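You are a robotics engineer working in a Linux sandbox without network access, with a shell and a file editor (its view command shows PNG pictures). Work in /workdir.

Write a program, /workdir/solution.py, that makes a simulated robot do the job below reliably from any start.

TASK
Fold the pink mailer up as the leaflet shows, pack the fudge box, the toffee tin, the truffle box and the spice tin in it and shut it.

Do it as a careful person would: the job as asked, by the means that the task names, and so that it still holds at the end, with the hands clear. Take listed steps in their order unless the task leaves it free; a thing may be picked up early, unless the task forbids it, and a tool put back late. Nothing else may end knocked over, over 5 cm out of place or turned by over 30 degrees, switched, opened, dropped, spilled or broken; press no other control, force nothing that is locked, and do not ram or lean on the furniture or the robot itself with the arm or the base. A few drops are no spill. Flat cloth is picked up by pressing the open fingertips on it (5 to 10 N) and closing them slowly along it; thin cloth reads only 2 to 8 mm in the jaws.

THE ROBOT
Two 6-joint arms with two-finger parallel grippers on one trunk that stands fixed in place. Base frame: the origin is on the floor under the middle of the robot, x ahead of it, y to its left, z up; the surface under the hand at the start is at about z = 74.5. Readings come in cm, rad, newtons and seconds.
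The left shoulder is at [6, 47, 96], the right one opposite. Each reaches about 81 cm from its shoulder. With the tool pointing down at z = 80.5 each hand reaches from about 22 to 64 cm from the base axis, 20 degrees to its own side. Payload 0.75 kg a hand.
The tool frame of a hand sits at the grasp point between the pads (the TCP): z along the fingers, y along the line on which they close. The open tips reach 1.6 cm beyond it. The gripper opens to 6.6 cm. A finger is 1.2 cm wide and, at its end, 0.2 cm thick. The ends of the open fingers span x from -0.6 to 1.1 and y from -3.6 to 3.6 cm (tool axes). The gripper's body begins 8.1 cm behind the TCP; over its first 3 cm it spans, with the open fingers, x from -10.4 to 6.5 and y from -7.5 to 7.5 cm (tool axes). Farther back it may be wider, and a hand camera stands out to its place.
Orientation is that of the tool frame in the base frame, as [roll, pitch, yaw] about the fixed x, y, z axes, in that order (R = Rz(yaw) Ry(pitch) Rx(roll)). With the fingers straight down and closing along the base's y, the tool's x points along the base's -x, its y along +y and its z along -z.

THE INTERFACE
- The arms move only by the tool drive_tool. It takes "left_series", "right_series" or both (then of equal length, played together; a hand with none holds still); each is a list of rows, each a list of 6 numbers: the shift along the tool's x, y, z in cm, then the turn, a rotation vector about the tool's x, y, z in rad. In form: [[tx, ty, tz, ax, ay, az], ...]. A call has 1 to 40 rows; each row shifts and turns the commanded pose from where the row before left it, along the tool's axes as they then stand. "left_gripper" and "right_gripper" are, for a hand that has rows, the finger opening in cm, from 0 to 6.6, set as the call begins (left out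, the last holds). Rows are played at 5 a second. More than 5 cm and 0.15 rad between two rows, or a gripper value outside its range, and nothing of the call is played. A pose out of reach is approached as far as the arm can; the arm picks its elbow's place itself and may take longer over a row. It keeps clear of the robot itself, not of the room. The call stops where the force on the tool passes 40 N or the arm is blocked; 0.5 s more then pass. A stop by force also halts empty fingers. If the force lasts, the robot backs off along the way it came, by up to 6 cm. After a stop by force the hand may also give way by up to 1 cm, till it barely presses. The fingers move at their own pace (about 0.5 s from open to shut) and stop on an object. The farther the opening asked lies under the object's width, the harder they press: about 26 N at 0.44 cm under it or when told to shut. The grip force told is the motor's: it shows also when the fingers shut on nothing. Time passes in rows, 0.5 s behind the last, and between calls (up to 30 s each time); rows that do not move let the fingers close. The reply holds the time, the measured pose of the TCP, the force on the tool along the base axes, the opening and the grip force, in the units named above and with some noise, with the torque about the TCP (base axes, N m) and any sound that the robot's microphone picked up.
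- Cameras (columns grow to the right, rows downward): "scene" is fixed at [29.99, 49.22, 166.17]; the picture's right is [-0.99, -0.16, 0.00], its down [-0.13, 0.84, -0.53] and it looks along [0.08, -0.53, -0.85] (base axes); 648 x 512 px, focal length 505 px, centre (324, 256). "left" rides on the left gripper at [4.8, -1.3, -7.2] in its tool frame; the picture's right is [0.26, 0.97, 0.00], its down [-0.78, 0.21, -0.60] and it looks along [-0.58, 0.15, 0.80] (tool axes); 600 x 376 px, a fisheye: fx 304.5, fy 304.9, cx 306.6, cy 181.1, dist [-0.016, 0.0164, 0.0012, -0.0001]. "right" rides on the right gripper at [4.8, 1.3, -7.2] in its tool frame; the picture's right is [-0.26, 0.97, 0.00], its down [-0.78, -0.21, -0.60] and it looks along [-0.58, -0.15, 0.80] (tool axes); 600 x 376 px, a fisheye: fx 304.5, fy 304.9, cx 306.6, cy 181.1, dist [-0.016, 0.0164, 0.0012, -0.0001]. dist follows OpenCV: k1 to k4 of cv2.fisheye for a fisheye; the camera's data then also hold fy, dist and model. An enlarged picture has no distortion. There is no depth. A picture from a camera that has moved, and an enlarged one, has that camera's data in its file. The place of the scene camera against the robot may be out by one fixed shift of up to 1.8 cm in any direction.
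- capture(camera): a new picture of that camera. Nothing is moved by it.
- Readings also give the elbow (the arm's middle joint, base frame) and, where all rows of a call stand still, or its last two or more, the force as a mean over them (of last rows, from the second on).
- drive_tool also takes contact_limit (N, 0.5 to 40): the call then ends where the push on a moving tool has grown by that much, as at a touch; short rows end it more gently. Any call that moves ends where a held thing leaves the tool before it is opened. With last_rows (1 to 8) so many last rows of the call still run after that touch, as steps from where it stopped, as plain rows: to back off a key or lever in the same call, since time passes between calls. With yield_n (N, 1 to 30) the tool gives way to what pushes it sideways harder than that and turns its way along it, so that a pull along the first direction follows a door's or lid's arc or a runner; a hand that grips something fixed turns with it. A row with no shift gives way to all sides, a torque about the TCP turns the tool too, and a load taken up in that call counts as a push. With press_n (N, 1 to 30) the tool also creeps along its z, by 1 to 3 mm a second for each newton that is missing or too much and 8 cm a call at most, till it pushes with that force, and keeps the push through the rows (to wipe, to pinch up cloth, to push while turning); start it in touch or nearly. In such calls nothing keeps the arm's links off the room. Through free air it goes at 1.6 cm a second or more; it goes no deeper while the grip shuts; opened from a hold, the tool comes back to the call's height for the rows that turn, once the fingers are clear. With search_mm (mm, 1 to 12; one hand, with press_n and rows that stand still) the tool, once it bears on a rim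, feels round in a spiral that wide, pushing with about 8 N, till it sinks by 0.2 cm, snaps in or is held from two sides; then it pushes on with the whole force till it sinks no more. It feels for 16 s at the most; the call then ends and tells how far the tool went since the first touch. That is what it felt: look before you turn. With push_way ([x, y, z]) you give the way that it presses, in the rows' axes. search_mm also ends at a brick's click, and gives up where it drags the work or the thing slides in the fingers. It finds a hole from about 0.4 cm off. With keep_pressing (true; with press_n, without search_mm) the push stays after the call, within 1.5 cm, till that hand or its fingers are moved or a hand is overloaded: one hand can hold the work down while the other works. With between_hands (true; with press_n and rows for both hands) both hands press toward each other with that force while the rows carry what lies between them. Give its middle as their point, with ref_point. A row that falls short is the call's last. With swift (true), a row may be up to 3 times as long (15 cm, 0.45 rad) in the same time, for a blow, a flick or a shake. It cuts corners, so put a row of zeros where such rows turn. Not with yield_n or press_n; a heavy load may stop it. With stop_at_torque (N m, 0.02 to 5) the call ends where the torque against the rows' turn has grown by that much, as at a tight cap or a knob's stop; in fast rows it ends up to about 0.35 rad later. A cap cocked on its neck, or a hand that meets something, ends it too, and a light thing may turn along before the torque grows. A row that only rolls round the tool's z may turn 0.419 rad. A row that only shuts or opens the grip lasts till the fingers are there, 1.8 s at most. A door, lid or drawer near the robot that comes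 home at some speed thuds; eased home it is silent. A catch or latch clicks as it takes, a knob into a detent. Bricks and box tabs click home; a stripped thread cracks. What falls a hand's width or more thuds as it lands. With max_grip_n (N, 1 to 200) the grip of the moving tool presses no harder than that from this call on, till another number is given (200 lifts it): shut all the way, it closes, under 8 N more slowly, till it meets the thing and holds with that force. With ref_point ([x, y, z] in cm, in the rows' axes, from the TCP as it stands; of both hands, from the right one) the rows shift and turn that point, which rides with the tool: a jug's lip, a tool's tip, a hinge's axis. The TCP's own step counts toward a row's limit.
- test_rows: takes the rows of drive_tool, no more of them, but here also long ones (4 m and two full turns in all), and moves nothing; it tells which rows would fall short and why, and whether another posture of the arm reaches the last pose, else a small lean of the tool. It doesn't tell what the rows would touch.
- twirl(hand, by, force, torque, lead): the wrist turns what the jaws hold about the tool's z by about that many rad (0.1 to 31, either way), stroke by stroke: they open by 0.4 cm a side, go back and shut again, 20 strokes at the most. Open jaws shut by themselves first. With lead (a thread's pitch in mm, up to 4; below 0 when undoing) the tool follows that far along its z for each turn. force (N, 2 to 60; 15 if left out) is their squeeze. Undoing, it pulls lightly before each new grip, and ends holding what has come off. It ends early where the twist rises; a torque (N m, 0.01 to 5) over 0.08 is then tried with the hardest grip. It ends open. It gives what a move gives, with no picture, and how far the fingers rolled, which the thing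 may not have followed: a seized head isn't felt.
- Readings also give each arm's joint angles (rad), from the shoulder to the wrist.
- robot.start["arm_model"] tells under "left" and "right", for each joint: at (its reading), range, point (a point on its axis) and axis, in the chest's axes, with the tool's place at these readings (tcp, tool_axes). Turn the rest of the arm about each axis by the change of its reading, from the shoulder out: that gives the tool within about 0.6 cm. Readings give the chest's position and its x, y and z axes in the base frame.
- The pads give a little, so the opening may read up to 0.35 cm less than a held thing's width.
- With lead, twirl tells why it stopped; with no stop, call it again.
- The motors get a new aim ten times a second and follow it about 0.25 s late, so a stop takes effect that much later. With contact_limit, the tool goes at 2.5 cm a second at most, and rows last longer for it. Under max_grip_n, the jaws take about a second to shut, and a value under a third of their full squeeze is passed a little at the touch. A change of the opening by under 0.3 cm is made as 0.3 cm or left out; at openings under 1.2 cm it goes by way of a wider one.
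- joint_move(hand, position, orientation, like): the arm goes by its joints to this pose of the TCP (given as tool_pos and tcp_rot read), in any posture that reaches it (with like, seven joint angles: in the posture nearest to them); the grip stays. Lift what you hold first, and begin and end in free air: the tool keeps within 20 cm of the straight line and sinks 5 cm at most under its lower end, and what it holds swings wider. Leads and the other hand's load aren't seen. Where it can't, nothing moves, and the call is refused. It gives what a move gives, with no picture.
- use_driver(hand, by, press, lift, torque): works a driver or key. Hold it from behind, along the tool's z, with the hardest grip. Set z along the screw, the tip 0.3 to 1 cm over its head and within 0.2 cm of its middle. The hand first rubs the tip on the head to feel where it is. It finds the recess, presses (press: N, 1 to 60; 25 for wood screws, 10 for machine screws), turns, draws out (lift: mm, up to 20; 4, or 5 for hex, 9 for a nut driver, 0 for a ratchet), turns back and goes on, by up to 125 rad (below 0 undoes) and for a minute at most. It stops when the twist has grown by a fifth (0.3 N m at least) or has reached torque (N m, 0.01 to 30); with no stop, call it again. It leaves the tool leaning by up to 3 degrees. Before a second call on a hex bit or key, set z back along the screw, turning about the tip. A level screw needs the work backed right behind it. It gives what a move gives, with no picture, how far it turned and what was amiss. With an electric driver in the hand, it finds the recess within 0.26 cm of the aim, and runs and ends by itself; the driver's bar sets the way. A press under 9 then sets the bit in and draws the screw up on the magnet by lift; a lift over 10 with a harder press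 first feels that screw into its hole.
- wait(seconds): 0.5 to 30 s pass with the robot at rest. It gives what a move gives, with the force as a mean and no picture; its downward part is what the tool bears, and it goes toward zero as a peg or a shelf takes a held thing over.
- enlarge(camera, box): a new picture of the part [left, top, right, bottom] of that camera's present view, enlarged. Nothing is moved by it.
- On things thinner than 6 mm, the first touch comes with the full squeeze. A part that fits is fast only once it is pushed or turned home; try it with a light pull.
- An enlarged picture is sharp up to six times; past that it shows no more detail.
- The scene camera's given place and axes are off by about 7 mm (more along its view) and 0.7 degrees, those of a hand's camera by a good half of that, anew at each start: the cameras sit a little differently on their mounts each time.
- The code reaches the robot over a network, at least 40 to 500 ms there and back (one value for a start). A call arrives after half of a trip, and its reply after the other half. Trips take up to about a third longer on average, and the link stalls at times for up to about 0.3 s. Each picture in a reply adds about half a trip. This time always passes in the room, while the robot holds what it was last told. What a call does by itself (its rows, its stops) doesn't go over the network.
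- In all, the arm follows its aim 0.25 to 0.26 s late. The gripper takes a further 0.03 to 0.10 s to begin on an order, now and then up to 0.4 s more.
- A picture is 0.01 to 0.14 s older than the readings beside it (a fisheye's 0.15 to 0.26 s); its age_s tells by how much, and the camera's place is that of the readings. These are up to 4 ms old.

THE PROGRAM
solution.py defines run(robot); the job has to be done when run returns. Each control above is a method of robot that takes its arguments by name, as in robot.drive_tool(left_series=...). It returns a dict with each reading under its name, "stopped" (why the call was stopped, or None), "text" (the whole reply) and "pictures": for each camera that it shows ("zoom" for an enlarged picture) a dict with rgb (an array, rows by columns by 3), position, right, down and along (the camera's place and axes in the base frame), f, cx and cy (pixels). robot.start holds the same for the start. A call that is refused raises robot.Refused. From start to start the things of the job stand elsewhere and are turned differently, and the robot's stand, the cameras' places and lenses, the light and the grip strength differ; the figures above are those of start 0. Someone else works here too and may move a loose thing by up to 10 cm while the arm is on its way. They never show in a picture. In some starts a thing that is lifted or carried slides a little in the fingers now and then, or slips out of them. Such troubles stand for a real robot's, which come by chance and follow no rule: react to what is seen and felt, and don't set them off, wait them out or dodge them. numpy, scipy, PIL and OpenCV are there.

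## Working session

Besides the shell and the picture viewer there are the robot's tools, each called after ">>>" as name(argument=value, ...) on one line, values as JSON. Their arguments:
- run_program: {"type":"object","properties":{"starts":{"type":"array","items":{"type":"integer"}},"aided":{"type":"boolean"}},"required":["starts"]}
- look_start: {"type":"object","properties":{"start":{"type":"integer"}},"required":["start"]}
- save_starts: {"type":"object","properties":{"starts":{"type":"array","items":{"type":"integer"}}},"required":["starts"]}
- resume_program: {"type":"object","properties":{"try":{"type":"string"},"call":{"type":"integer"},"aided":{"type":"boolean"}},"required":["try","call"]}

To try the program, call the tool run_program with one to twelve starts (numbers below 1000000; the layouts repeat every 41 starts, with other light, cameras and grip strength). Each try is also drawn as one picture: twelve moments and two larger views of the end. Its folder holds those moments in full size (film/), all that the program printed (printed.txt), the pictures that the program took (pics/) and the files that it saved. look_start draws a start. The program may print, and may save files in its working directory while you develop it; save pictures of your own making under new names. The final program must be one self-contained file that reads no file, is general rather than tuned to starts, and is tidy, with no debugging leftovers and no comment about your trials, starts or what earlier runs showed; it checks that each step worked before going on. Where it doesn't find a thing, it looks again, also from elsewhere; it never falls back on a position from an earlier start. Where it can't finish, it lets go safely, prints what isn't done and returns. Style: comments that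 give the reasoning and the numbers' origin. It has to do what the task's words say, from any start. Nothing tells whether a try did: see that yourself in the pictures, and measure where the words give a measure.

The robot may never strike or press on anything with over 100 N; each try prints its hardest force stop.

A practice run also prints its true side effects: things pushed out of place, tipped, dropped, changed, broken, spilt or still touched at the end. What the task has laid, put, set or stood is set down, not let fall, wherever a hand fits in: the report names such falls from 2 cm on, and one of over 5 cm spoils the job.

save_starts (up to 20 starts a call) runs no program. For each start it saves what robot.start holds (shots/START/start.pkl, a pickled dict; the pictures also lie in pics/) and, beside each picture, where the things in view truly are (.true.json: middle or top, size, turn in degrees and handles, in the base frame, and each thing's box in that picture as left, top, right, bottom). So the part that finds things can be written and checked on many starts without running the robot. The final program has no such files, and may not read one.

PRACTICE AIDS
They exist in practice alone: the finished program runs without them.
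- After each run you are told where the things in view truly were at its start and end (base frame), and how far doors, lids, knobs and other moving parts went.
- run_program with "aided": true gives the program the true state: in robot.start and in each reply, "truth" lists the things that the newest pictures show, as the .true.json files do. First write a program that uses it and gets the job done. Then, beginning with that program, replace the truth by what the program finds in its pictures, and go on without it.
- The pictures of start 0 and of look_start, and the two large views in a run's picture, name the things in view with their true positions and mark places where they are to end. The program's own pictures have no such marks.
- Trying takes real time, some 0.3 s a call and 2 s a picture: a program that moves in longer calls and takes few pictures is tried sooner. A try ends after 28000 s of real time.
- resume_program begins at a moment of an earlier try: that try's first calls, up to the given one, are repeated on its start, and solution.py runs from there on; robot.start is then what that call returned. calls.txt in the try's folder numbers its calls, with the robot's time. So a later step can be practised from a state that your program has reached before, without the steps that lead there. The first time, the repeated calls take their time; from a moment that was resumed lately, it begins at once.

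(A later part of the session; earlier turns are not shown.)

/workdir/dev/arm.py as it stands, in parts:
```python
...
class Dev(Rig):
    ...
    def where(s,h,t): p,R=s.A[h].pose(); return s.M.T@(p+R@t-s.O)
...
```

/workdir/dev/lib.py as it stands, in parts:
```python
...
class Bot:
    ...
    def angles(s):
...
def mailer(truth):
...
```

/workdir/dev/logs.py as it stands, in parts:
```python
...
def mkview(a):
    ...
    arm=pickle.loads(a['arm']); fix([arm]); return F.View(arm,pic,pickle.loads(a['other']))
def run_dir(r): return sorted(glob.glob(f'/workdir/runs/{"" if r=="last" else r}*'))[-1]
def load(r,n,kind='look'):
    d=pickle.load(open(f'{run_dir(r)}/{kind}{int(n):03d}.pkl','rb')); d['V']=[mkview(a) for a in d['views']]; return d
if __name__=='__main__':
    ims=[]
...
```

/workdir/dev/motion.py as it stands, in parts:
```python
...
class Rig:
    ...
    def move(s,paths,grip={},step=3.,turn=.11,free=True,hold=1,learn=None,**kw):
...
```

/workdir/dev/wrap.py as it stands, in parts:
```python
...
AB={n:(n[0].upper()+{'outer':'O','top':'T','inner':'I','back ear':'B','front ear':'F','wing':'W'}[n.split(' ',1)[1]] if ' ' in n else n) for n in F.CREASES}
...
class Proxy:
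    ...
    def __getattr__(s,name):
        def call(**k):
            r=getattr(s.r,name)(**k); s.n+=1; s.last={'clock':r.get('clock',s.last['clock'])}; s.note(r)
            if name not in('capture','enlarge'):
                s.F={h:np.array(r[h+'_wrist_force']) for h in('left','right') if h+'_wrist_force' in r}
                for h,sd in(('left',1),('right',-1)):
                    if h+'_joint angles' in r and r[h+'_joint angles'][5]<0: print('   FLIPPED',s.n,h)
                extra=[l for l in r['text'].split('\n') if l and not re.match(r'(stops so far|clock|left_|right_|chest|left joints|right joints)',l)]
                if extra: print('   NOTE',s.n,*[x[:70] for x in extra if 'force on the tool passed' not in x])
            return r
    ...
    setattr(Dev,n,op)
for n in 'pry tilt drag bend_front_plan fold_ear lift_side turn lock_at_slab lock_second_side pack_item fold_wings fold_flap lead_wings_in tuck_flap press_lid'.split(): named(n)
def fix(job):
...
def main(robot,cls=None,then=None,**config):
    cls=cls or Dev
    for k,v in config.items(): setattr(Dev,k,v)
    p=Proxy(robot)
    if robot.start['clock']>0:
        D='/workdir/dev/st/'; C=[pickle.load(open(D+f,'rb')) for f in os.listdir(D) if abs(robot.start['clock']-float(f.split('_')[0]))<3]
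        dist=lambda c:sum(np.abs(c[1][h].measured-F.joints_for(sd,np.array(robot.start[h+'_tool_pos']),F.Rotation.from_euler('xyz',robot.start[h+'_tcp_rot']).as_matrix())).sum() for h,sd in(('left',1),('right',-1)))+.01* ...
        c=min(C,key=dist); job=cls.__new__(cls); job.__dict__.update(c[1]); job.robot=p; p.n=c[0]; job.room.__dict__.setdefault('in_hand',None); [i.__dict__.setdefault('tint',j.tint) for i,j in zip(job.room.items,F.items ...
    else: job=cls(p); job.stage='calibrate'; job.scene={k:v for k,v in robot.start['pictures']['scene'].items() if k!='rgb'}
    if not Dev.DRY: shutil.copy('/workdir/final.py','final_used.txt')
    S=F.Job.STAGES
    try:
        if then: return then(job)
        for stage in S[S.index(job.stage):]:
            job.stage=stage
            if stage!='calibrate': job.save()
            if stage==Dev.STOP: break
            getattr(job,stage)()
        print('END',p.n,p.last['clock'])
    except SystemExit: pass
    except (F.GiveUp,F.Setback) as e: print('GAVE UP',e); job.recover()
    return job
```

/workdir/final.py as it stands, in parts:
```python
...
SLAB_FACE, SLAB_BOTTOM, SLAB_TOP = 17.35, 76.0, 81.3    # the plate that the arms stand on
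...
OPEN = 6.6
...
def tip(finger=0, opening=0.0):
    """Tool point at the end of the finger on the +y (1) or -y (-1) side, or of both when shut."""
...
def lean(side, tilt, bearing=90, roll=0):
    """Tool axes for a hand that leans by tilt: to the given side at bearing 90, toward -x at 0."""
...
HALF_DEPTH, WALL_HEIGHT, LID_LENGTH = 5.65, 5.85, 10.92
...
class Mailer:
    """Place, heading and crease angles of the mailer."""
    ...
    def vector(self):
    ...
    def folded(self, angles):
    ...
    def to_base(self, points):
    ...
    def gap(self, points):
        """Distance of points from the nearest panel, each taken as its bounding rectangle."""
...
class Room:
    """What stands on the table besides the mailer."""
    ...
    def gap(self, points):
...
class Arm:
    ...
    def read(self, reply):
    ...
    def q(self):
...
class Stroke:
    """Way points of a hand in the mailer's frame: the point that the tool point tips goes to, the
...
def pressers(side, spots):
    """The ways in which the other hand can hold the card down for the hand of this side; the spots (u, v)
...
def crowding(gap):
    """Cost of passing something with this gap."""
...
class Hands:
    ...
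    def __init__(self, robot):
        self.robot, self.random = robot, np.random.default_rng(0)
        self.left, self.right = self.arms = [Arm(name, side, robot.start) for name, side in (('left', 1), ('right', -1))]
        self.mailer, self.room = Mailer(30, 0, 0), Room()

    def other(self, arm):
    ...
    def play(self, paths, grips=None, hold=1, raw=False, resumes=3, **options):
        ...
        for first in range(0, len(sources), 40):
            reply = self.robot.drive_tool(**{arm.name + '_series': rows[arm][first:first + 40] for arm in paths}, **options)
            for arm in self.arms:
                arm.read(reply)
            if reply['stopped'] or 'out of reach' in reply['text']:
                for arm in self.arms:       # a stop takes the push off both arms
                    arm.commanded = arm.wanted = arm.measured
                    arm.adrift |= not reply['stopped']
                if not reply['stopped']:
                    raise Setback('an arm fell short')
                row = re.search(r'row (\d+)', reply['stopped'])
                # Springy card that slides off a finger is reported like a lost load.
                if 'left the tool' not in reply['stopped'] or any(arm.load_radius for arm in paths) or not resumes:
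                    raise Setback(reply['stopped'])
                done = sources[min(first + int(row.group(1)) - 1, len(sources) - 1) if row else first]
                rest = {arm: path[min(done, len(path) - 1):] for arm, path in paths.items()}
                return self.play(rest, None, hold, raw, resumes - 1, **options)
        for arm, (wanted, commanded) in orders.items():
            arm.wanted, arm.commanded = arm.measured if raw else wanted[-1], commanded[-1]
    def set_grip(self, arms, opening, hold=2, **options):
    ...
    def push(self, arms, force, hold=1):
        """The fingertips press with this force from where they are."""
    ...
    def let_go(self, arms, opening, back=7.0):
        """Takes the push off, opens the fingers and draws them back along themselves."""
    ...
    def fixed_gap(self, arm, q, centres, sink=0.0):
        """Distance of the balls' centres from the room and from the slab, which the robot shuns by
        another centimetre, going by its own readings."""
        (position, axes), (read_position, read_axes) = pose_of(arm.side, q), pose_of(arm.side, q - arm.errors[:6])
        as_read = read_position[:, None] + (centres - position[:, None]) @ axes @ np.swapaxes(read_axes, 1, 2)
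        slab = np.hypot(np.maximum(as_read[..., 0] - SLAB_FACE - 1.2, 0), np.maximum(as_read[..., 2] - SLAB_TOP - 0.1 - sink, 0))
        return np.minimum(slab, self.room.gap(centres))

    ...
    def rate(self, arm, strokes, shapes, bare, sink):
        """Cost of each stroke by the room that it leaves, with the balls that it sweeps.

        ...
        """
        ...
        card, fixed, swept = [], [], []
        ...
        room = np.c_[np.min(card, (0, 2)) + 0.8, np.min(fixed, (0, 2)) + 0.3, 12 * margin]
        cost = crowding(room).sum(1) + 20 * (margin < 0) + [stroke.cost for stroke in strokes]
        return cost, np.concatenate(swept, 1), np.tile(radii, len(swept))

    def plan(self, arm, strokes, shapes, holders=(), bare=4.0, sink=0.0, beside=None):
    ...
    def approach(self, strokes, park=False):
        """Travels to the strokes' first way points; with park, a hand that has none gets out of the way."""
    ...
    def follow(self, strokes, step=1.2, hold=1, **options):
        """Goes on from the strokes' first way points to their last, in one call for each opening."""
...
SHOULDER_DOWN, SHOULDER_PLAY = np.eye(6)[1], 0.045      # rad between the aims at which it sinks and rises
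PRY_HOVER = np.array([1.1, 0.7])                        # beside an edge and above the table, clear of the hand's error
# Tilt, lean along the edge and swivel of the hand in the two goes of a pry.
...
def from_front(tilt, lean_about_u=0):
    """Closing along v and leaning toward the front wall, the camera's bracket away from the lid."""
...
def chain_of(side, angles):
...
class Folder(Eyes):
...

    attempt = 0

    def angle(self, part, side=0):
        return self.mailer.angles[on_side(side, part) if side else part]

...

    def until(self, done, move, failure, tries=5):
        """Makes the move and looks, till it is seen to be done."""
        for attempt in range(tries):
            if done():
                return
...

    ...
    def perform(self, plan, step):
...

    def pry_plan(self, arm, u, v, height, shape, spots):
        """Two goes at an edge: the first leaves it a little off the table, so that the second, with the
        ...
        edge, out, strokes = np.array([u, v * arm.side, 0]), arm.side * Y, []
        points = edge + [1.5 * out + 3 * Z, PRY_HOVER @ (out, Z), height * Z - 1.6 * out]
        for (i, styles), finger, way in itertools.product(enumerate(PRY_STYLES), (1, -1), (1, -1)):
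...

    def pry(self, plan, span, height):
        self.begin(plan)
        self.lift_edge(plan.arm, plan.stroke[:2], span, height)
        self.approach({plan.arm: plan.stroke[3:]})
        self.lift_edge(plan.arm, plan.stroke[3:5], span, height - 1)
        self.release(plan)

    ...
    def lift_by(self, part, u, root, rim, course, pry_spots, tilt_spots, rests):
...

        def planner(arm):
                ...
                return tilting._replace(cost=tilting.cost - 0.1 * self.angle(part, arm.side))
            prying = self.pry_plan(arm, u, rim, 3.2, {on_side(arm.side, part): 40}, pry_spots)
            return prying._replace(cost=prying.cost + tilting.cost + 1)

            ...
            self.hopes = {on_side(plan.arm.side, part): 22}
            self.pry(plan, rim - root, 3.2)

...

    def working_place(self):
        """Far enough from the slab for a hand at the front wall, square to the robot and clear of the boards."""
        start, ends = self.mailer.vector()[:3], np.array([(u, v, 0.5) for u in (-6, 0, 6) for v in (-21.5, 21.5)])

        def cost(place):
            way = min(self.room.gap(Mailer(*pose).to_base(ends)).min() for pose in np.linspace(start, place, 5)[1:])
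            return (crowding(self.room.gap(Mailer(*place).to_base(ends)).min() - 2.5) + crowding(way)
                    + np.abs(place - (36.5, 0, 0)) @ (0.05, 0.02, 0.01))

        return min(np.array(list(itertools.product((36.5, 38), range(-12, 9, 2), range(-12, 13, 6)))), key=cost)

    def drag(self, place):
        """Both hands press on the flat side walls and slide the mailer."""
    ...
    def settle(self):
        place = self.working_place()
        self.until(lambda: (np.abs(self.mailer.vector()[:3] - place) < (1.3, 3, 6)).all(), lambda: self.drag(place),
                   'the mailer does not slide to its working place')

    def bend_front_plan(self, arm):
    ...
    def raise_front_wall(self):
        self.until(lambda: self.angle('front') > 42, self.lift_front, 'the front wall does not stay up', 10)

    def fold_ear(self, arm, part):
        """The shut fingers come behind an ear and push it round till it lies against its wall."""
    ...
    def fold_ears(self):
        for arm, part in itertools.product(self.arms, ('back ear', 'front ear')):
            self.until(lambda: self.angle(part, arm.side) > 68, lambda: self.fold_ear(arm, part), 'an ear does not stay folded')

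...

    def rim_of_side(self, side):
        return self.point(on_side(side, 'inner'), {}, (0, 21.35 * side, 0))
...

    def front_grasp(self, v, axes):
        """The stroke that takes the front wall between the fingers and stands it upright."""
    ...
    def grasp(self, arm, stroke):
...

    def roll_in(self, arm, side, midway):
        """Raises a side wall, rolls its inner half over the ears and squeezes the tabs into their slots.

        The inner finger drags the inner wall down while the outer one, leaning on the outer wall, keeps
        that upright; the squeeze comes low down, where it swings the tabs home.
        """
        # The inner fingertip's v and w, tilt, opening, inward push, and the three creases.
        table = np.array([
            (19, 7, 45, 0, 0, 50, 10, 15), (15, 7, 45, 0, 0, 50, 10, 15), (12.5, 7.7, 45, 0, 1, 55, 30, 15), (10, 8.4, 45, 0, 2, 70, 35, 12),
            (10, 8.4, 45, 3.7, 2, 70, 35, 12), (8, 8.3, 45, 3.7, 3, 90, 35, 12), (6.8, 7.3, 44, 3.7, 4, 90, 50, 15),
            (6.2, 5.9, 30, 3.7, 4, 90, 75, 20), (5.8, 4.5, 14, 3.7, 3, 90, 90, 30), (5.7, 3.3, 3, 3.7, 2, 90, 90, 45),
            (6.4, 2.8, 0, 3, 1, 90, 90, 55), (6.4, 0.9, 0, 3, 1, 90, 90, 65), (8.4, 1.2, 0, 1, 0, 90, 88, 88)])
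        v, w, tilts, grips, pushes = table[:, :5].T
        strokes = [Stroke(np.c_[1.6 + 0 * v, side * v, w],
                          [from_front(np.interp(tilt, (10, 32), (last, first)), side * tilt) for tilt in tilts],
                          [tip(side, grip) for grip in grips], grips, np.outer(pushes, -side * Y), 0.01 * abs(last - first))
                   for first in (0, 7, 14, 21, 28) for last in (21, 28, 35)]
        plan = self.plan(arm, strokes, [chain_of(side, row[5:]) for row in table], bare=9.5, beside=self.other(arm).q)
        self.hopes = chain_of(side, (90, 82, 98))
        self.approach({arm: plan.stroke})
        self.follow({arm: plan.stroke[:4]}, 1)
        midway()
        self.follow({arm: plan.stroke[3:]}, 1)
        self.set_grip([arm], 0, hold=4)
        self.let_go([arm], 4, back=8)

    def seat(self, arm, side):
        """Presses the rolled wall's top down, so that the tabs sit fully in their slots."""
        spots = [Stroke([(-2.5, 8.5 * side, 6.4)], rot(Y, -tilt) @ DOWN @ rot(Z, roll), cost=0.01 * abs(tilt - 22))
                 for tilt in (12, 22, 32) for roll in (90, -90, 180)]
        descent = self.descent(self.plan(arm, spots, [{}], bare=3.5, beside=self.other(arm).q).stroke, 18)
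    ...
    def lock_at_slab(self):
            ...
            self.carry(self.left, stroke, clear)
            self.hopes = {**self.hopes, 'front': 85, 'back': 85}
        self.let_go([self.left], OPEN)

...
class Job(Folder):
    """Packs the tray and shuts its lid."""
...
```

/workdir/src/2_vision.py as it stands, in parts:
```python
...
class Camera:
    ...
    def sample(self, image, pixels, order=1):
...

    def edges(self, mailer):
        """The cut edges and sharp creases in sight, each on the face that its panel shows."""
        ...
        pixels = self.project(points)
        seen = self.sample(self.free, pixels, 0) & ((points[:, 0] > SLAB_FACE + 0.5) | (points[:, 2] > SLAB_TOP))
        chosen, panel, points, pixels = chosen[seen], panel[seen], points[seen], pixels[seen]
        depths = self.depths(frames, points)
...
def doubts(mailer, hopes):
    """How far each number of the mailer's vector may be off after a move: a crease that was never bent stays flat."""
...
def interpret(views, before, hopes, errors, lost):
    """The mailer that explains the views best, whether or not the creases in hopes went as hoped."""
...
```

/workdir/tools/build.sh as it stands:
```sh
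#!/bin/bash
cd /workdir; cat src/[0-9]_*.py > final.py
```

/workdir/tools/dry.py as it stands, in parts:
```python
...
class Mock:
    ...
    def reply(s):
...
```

```bash
cd /workdir
python3 - <<'EOF'
f='/workdir/src/6_fold.py'
s=open(f).read()
a=s.index("    def rim_of_side(self, side):"); b=s.index("    def front_grasp(self, v, axes):")
s=s[:a]+'''    def side_plan(self, arm, u, table, holders, angles=()):
        """The shut fingers' way behind a side wall; table has their v and w and the three creases."""
        points = np.c_[np.full(len(table), u), np.array(table)[:, :2] * (arm.side, 1)]
        strokes = [Stroke(points, lean(arm.side, tilt, bearing, roll), cost=0.01 * abs(tilt - 44))
                   for tilt in (37, 44, 51) for bearing in (60, 75, 90) for roll in (0, 180)]
        return self.plan(arm, strokes, [{**dict(angles), **chain_of(arm.side, row[2:])} for row in table], holders, bare=6)

    def curl_side(self, arm):
        """Curls up the rim of a flat side wall. To let the fingers under it, the other hand rocks the tray
        on its back crease by 18 degrees."""
        holder = self.other(arm)
        holds = [Stroke([(-HALF_DEPTH, 0, 2.1)], lean(holder.side, tilt, 90, roll), cost=0.004 * tilt) for tilt in (5, 15, 25) for roll in (90, -90)]
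        plan = self.side_plan(arm, -1.5, [(24, 2.5, 0, 0, 0), (23, 0.5, 0, 0, 0), (20.3, 0.5, 4, 8, 3), (19, 1.9, 5, 12, 8), (17.5, 4, 5, 25, 20),
                                          (14.7, 6.3, 8, 50, 36), (18, 4.5, 5, 28, 20), (23, 5, 5, 28, 20)], holds, {'front': 90})
        point, axes = plan.holder.points[0], plan.holder.axes[0]
        rock = Stroke([point, point + (0.1, 0, 1.8), point + (0.55, 0, 3.5)], axes)
        self.hopes = {'front': self.angle('front'), **chain_of(arm.side, (5, 27, 19))}
        self.grasp(holder, self.front_grasp(0, axes))
        self.approach({arm: plan.stroke})
        self.follow({holder: rock})
        self.follow({arm: plan.stroke[:3]}, 0.8)
        self.follow({holder: rock[::-1]}, hold=0)
        self.push([holder], -7 * Z, hold=0)
        self.follow({arm: plan.stroke[2:]}, 1)
        self.let_go([holder], OPEN)

    def swing_side(self, arm):
        """Bends a side wall in over the floor, pushing below its curled rim, which would only roll up. It has to
        stay steep: once front and back wall stand, the ears pin a flat wall down, whereas a steep one pushes them in."""
        arc = [(15.1, 1.35, 20), (13.9, 2.8, 33), (12.1, 4.15, 58), (9.3, 4.85, 92), (6.4, 3.8, 128), (10, 4.5, 85), (13.5, 4, 53), (20, 5, 53)]
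        table = [(*row, 27, 19) for row in [(23.5, 2.5, 5), (19, 0.7, 5), (16.3, 0.5, 10), *arc]]
        self.hopes = chain_of(arm.side, (55, 27, 19))
        self.perform(self.side_plan(arm, 0, table, pressers(arm.side, [(0, -3), (0, -6), (-3, -3), (3, -3)])), 1.1)

    def lift_side(self, arm):
        if sum(self.angle(part, arm.side) for part in ('outer', 'top', 'inner')) < 33:
            self.curl_side(arm)
        else:
            self.swing_side(arm)

    def raise_sides(self):
        for arm in self.arms:
            self.until(lambda: self.angle('outer', arm.side) > 38, lambda: self.lift_side(arm), 'a side wall does not come up', 7)

'''+s[b:]
a=s.index("    def roll_in(self, arm, side, midway):"); b=s.index("    def seat(self, arm, side):")
s=s[:a]+'''    def roll_in(self, arm, side, midway):
        """Raises a side wall, rolls its inner half over the ears and brings the tabs into their slots.

        The hand comes tilted and open, so that one finger folds the inner wall while the other keeps the outer
        one upright. The tabs only reach the slots if the narrow top bends by 75 degrees or more, which it does
        not of itself: so the hand first wedges itself onto the top, and at last slides down the walls in a weak grip.
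        """
        # The outer fingertip's v and w, tilt, opening, push inward and downward, and the three creases.
        table = np.array([
            (22, 3.8, 45, 5.2, 0, 0, 53, 27, 19), (16.2, 4, 45, 5.2, 1, 0, 55, 27, 19), (13.2, 4.5, 45, 5.2, 2, 0, 80, 27, 19),
            (11.5, 4.5, 45, 5.2, 2, 0, 90, 35, 20), (9.5, 3.9, 45, 5.2, 3, 0, 90, 50, 25), (9.5, 3.2, 45, 4.3, 3, 2, 90, 60, 35),
            (9.5, 2.1, 45, 3.4, 3, 11, 90, 90, 45), (9.5, 2.7, 22, 3.4, 2, 0, 90, 85, 50), (9.5, 2.7, 0, 3.4, 2, 0, 90, 85, 60),
            (9.05, 2.6, 0, 0, 0, 0, 90, 80, 100), (9.05, 1, 0, 0, 0, 13, 90, 88, 92)])
        v, w, tilts, grips, inward, downward = table[:, :6].T
        strokes = [Stroke(np.c_[1.6 + 0 * v, side * v, w],
                          [from_front(np.interp(tilt, (10, 32), (last, first)), side * tilt) for tilt in tilts],
                          [tip(-side, grip) for grip in grips], grips, np.c_[0 * v, -side * inward, -downward], 0.01 * abs(last - first))
                   for first in (0, 7, 14, 21, 28) for last in (21, 28, 35)]
        stroke = self.plan(arm, strokes, [chain_of(side, row[6:]) for row in table], bare=9.5, beside=self.other(arm).q).stroke
        self.hopes = chain_of(side, (90, 85, 95))
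        self.approach({arm: stroke})
        self.follow({arm: stroke[:3]}, 1)
        midway()
        self.follow({arm: stroke[2:9]}, 1)
        self.follow({arm: stroke[8:10]}, 0.35, hold=3, max_grip_n=9)
        self.follow({arm: stroke[9:]}, 0.3)
        self.set_grip([arm], 0, hold=3, max_grip_n=200)
        self.let_go([arm], 4, back=8)

'''+s[b:]
a=s.index("    def working_place(self):"); b=s.index("    def drag(self, place):")
s=s[:a]+'''    def working_place(self):
        """Far enough from the slab for a hand at the front wall, square to the robot and clear of the boards."""
        start, ends = self.mailer.vector()[:3], np.array([(u, v * side, 0.5) for u, v in ((-6, 21.5), (0, 23.5), (6, 21.5)) for side in (1, -1)])

        def cost(place):
            way = [self.room.gap(Mailer(*pose).to_base(ends)).min() for pose in np.linspace(start, place, 5)[1:]]
            return crowding(way[-1] - 1) + crowding(min(way)) + np.abs(place - (36.5, 0, 0)) @ (0.05, 0.02, 0.04)

        return min(np.array(list(itertools.product((36.5, 38), range(-12, 9, 2), range(-10, 11, 5)))), key=cost)

'''+s[b:]
s=s.replace("""        place = self.working_place()
        self.until(lambda: (np.abs(self.mailer.vector()[:3] - place) < (1.3, 3, 6)).all(), lambda: self.drag(place),
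                   'the mailer does not slide to its working place')
""","""        self.place = self.working_place()
        self.until(lambda: self.is_settled(1), lambda: self.drag(self.place), 'the mailer does not slide to its working place')

    def is_settled(self, leeway):
        return (np.abs(self.mailer.vector()[:3] - self.place - (0.7 * leeway, 0, 0)) < leeway * np.array((2, 3, 6))).all()

    def settled(self, move):
        \"\"\"The move, unless the pushes so far have shifted the mailer so that it has to be slid back first.\"\"\"
        return lambda: move() if self.is_settled(1.5) else self.drag(self.place)
""")
s=s.replace("> 42, self.lift_front, 'the front","> 40, self.settled(self.lift_front), 'the front")
s=s.replace("> 68, lambda: self.fold_ear(arm, part), 'an ear does not stay folded')","> 68, self.settled(lambda: self.fold_ear(arm, part)),\n                       'an ear does not stay folded', 7)")
s=s.replace("    attempt = 0\n\n    def angle","    place = None\n\n    def angle")
s=s.replace("""            self.hopes = {**self.hopes, 'front': 85, 'back': 85}
""","""            self.mailer = self.mailer.folded({'front': 53, 'back': 47})     # unless the side wall holds them up
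            self.hopes = {**chain_of(1, (90, 90, 90)), 'front': 85, 'back': 85}
""")
# pry only serves wings and ears now
s=s.replace("def pry_plan(self, arm, u, v, height, shape, spots):","def pry_plan(self, arm, u, v, shape, spots):").replace("height * Z - 1.6 * out]","PRY_HEIGHT * Z - 1.6 * out]")
s=s.replace("self.pry_plan(arm, u, rim, 3.2, {","self.pry_plan(arm, u, rim, {").replace("self.pry(plan, rim - root, 3.2)","self.pry(plan, rim - root)")
s=s.replace("def pry(self, plan, span, height):","def pry(self, plan, span):").replace("plan.stroke[:2], span, height)","plan.stroke[:2], span, PRY_HEIGHT)").replace("span, height - 1)","span, PRY_HEIGHT - 1)")
s=s.replace("PRY_HOVER = np.array([1.1, 0.7])    ","PRY_HOVER, PRY_HEIGHT = np.array([1.1, 0.7]), 3.2").replace("3.2                    # beside","3.2       # beside")
open(f,'w').write(s)
f='/workdir/src/4_motion.py'
s=open(f).read()
s=s.replace("self.mailer, self.room = Mailer(30, 0, 0), Room()","self.mailer, self.room, self.attempt = Mailer(30, 0, 0), Room(), 0")
s=s.replace("""        cost = crowding(room).sum(1) + 20 * (margin < 0) + [stroke.cost for stroke in strokes]
""","""        cost = crowding(room).sum(1) + 20 * (margin < 0) + [stroke.cost for stroke in strokes]
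        cost += self.shunned(q[:, 0], arm)
""") if 0 else s
s=s.replace("""as_read[..., 0] - SLAB_FACE - 1.2, 0), np.maximum(as_read[..., 2] - SLAB_TOP - 0.1 - sink, 0))
        return np.minimum(slab,""","""as_read[..., 0] - SLAB_FACE - 1.2, 0), np.maximum(as_read[..., 2] - SLAB_TOP - 0.1 - sink, 0))
        return np.minimum(slab - self.caution,""")
s=s.replace("self.mailer, self.room, self.attempt = Mailer(30, 0, 0), Room(), 0","self.mailer, self.room = Mailer(30, 0, 0), Room()\n        self.attempt, self.caution = 0, 0.0       # of the present move; room added at the slab after falling short")
s=s.replace("""                if not reply['stopped']:
                    raise Setback""","""                if not reply['stopped']:
                    self.caution += 0.8
                    raise Setback""")
open(f,'w').write(s)
f='/workdir/src/6_fold.py'
s=open(f).read()
s=s.replace('''        for attempt in range(tries):
            if done():''','''        self.caution = 0.0
        for attempt in range(tries):
            if done():''')
open(f,'w').write(s)
f='/workdir/dev/wrap.py'
s=open(f).read()
s=s.replace("fold_ear lift_side turn","fold_ear curl_side swing_side turn").replace("x[:70] for x in extra","x[:70 if 'out of reach' not in x else 0]+(x[:10]+x[60:220] if 'out of reach' in x else '') for x in extra")
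s=s.replace("job.room.__dict__.setdefault('in_hand',None);","job.room.__dict__.setdefault('in_hand',None); job.__dict__.setdefault('caution',0.);")
open(f,'w').write(s)
EOF
tools/build.sh; grep -n "PRY_HOVER, " final.py; STOP=pack tools/py tools/dry.py 7 | cut -c1-900; tools/py dev/logs.py 131_start3 0.75 143 159
```

```text
1253:PRY_HOVER, PRY_HEIGHT = np.array([1.1, 0.7]), 3.2       # beside an edge and above the table, clear of the hand's error
== 7
pry 0 l1.5 l0.7 r1.4 r0.7: tilt 1 l1.5 l0.5 r1.4: drag 0: pry 0 l0.5 l0.3 r0.4 r0.2: tilt 1 l0.5 l0.3 r0.4: bend_front_plan 2 l0.7 r0.8: fold_ear 0 l0.8: fold_ear 0 l0.5: fold_ear 0 r0.5: fold_ear 0 r0.5: curl_side 0 l0.8: swing_side 1 l0.9: curl_side 0 r0.7: swing_side 1 r1.0: turn 0: turn 0 r0.3 r0.1: lock_second_side 0 l0.6 l0.1: END 184 516.2
 cpu 28
143 [36.8,0.7,-6] front=39 back=43 LB=82 LF=80 RF=27 RW=-5 0.43 | truth [37.2,0.5,-5] front=39 back=43 LB=81 LF=79 RF=26 RW=-4~
159 [36.9,0.9,-4] front=79 back=42 LB=82 LF=81 RB=78 RF=82 RW=-5 0.33 | truth [37.2,0.7,-5] front=38 back=41 LB=81 LF=79 RB=77 RF=80 RW=-4
```

View /workdir/pics/a.png

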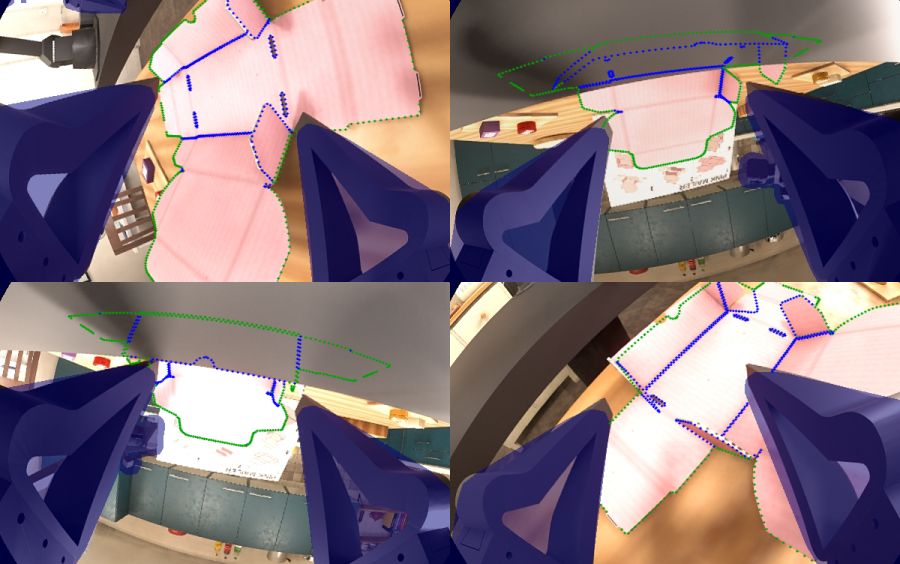

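```bash
cd /workdir; python3 - <<'EOF'
f='/workdir/src/2_vision.py'
s=open(f).read()
s=s.replace("""        seen = self.sample(self.free, pixels, 0) & ((points[:, 0] > SLAB_FACE + 0.5) | (points[:, 2] > SLAB_TOP))
""","""        seen = self.sample(self.free, pixels, 0) & self.clear_of_slab(points)
""")
s=s.replace('''    def edges(self, mailer):''','''    def clear_of_slab(self, points):
        """Whether the rays to these points stay above the slab as far as they run behind its face."""
        face, top, rays = SLAB_FACE + 0.5, SLAB_TOP + 0.5, points - self.eye
        share = (face - self.eye[0]) / np.where(rays[:, 0] == 0, 1e-9, rays[:, 0])
        grazing = (share > 0) & (share < 1) & (self.eye[2] + share * rays[:, 2] < top)
        return ~grazing & ((points[:, 0] > face) | (points[:, 2] > top))

    def edges(self, mailer):''')
open(f,'w').write(s)
EOF
tools/build.sh
cat > dev/vistest.py <<'EOF'
import os; os.environ['OMP_NUM_THREADS']=os.environ['OPENBLAS_NUM_THREADS']='1'
from logs import *
from multiprocessing import Pool
cv2.setNumThreads(1)
def one(f):
    d=pickle.load(open(f,'rb')); T=d['truth']
    if not hasattr(T,'seen') or 'pose' not in T.seen: return None
    V=[mkview(a) for a in d['views']]; t=time.process_time()
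    j=F.Job.__new__(F.Job); j.mailer=d['before']; j.hopes=d['hopes']; j.held=False
    S=F.Job.interpret(j,V,d['errors']); m=S.mailer; t=time.process_time()-t
    A=lambda mm,n: mm.angles[n]+(mm.angles[n.replace('top','inner')] if n.endswith('top') else 0)
    bad=[f"{AB[n]}{'+I' if n.endswith('top') else ''}={A(m,n):.0f}/{A(T,n):.0f}{'*' if n in d['hopes'] else ''}±{S.doubts[3+i]:.0f}" for i,n in enumerate(F.CREASES) if n in T.seen and not n.endswith('inner') and abs(A(m,n)-A(T,n))>(12 if n.endswith('top') else 7)]
    e=m.vector()[:3]-T.vector()[:3]; pb=(np.abs(e)>(.9,.9,2.5)).any()
    return f.split('/')[-2].replace('start','')+' '+f[-7:-4],len(V),S.found,bad,e if pb else '',t
if __name__=='__main__':
    fs=[f for a in sys.argv[1:] for f in sorted(glob.glob('/workdir/runs/'+(a.replace(':','*/look')+'.pkl' if ':' in a else a+'*/look*.pkl')))]
    R=[r for r in Pool(2).map(one,fs,1) if r]
    for r in R:
        if r[3] or len(r[4]) or r[2]<.45: print(r[0],r[1],f'{r[2]:.2f}',*r[3],r[4])
    print(len(R),'looks; bad',sum(bool(r[3] or len(r[4])) for r in R),'mean t %.1f'%np.mean([r[5] for r in R]),'found pct',np.percentile([r[2] for r in R],(5,25,50,75))*100)
EOF
time tools/py dev/vistest.py 123 124 125 126 127 131
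```

```text
123_5 141 2 0.43 
123_5 149 2 0.48 front=93/40*±2 LF=-4/84*±2 
123_5 152 4 0.47 front=93/40*±2 LF=-4/84*±1 
123_5 155 4 0.47 front=94/40*±2 LF=-4/84*±1 
123_5 158 4 0.47 front=93/40*±2 LF=-5/84*±1 
123_5 174 2 0.07 front=28/39*±2 RF=2/82*±4 [  -5.1    8.7 -134.6]
123_5 239 2 0.09 RO=-1/56*±7 RT+I=1/23*±11 [  -0.9    3.4 -136.1]
123_5 316 1 0.67 RT+I=-12/179*±8 
123_5 324 2 0.71 RB=80/90±3 
124_5 362 2 0.65 LF=98/90±1 
124_5 415 2 0.62 RB=97/90±1 
124_5 423 2 0.55 LB=97/90±1 
125_12 186 2 0.51 LF=23/77*±12 
125_3 047 2 0.66 RW=10/22*±1 
125_3 254 1 0.65 LF=75/86±1 
125_3 275 2 0.17 front=32/51*±1 back=94/48*±1 LO=63/55±1 RB=92/78±1 [ -3.6   1.9 -35. ]
125_3 351 1 0.59 LF=78/86±1 
126_5 464 2 0.68 LT+I=167/179±2 
127_5 457 2 0.62 flap=86/95*±1 
127_5 464 2 0.59 LW=77/89*±1 RW=77/89*±1 
131_0 388 2 0.14 front=87/54*±1 back=66/40*±1 LF=90/82±2 [  0.6   1.  -26.9]
131_12 105 2 0.63 RF=23/31*±1 
131_12 325 1 0.73 LB=74/86±3 
131_3 067 2 0.66 RW=21/28*±1 
131_3 107 2 0.62 RF=8/26*±1 
131_3 143 2 0.48 front=65/39*±1 
131_3 159 2 0.11 RF=24/80*±2 [15.7  1.8 26.8]
204 looks; bad 26 mean t 1.2 found pct [48.  60.5 65.9 70.7]
real	2m18.266s
user	4m22.924s
sys	0m1.098s
```

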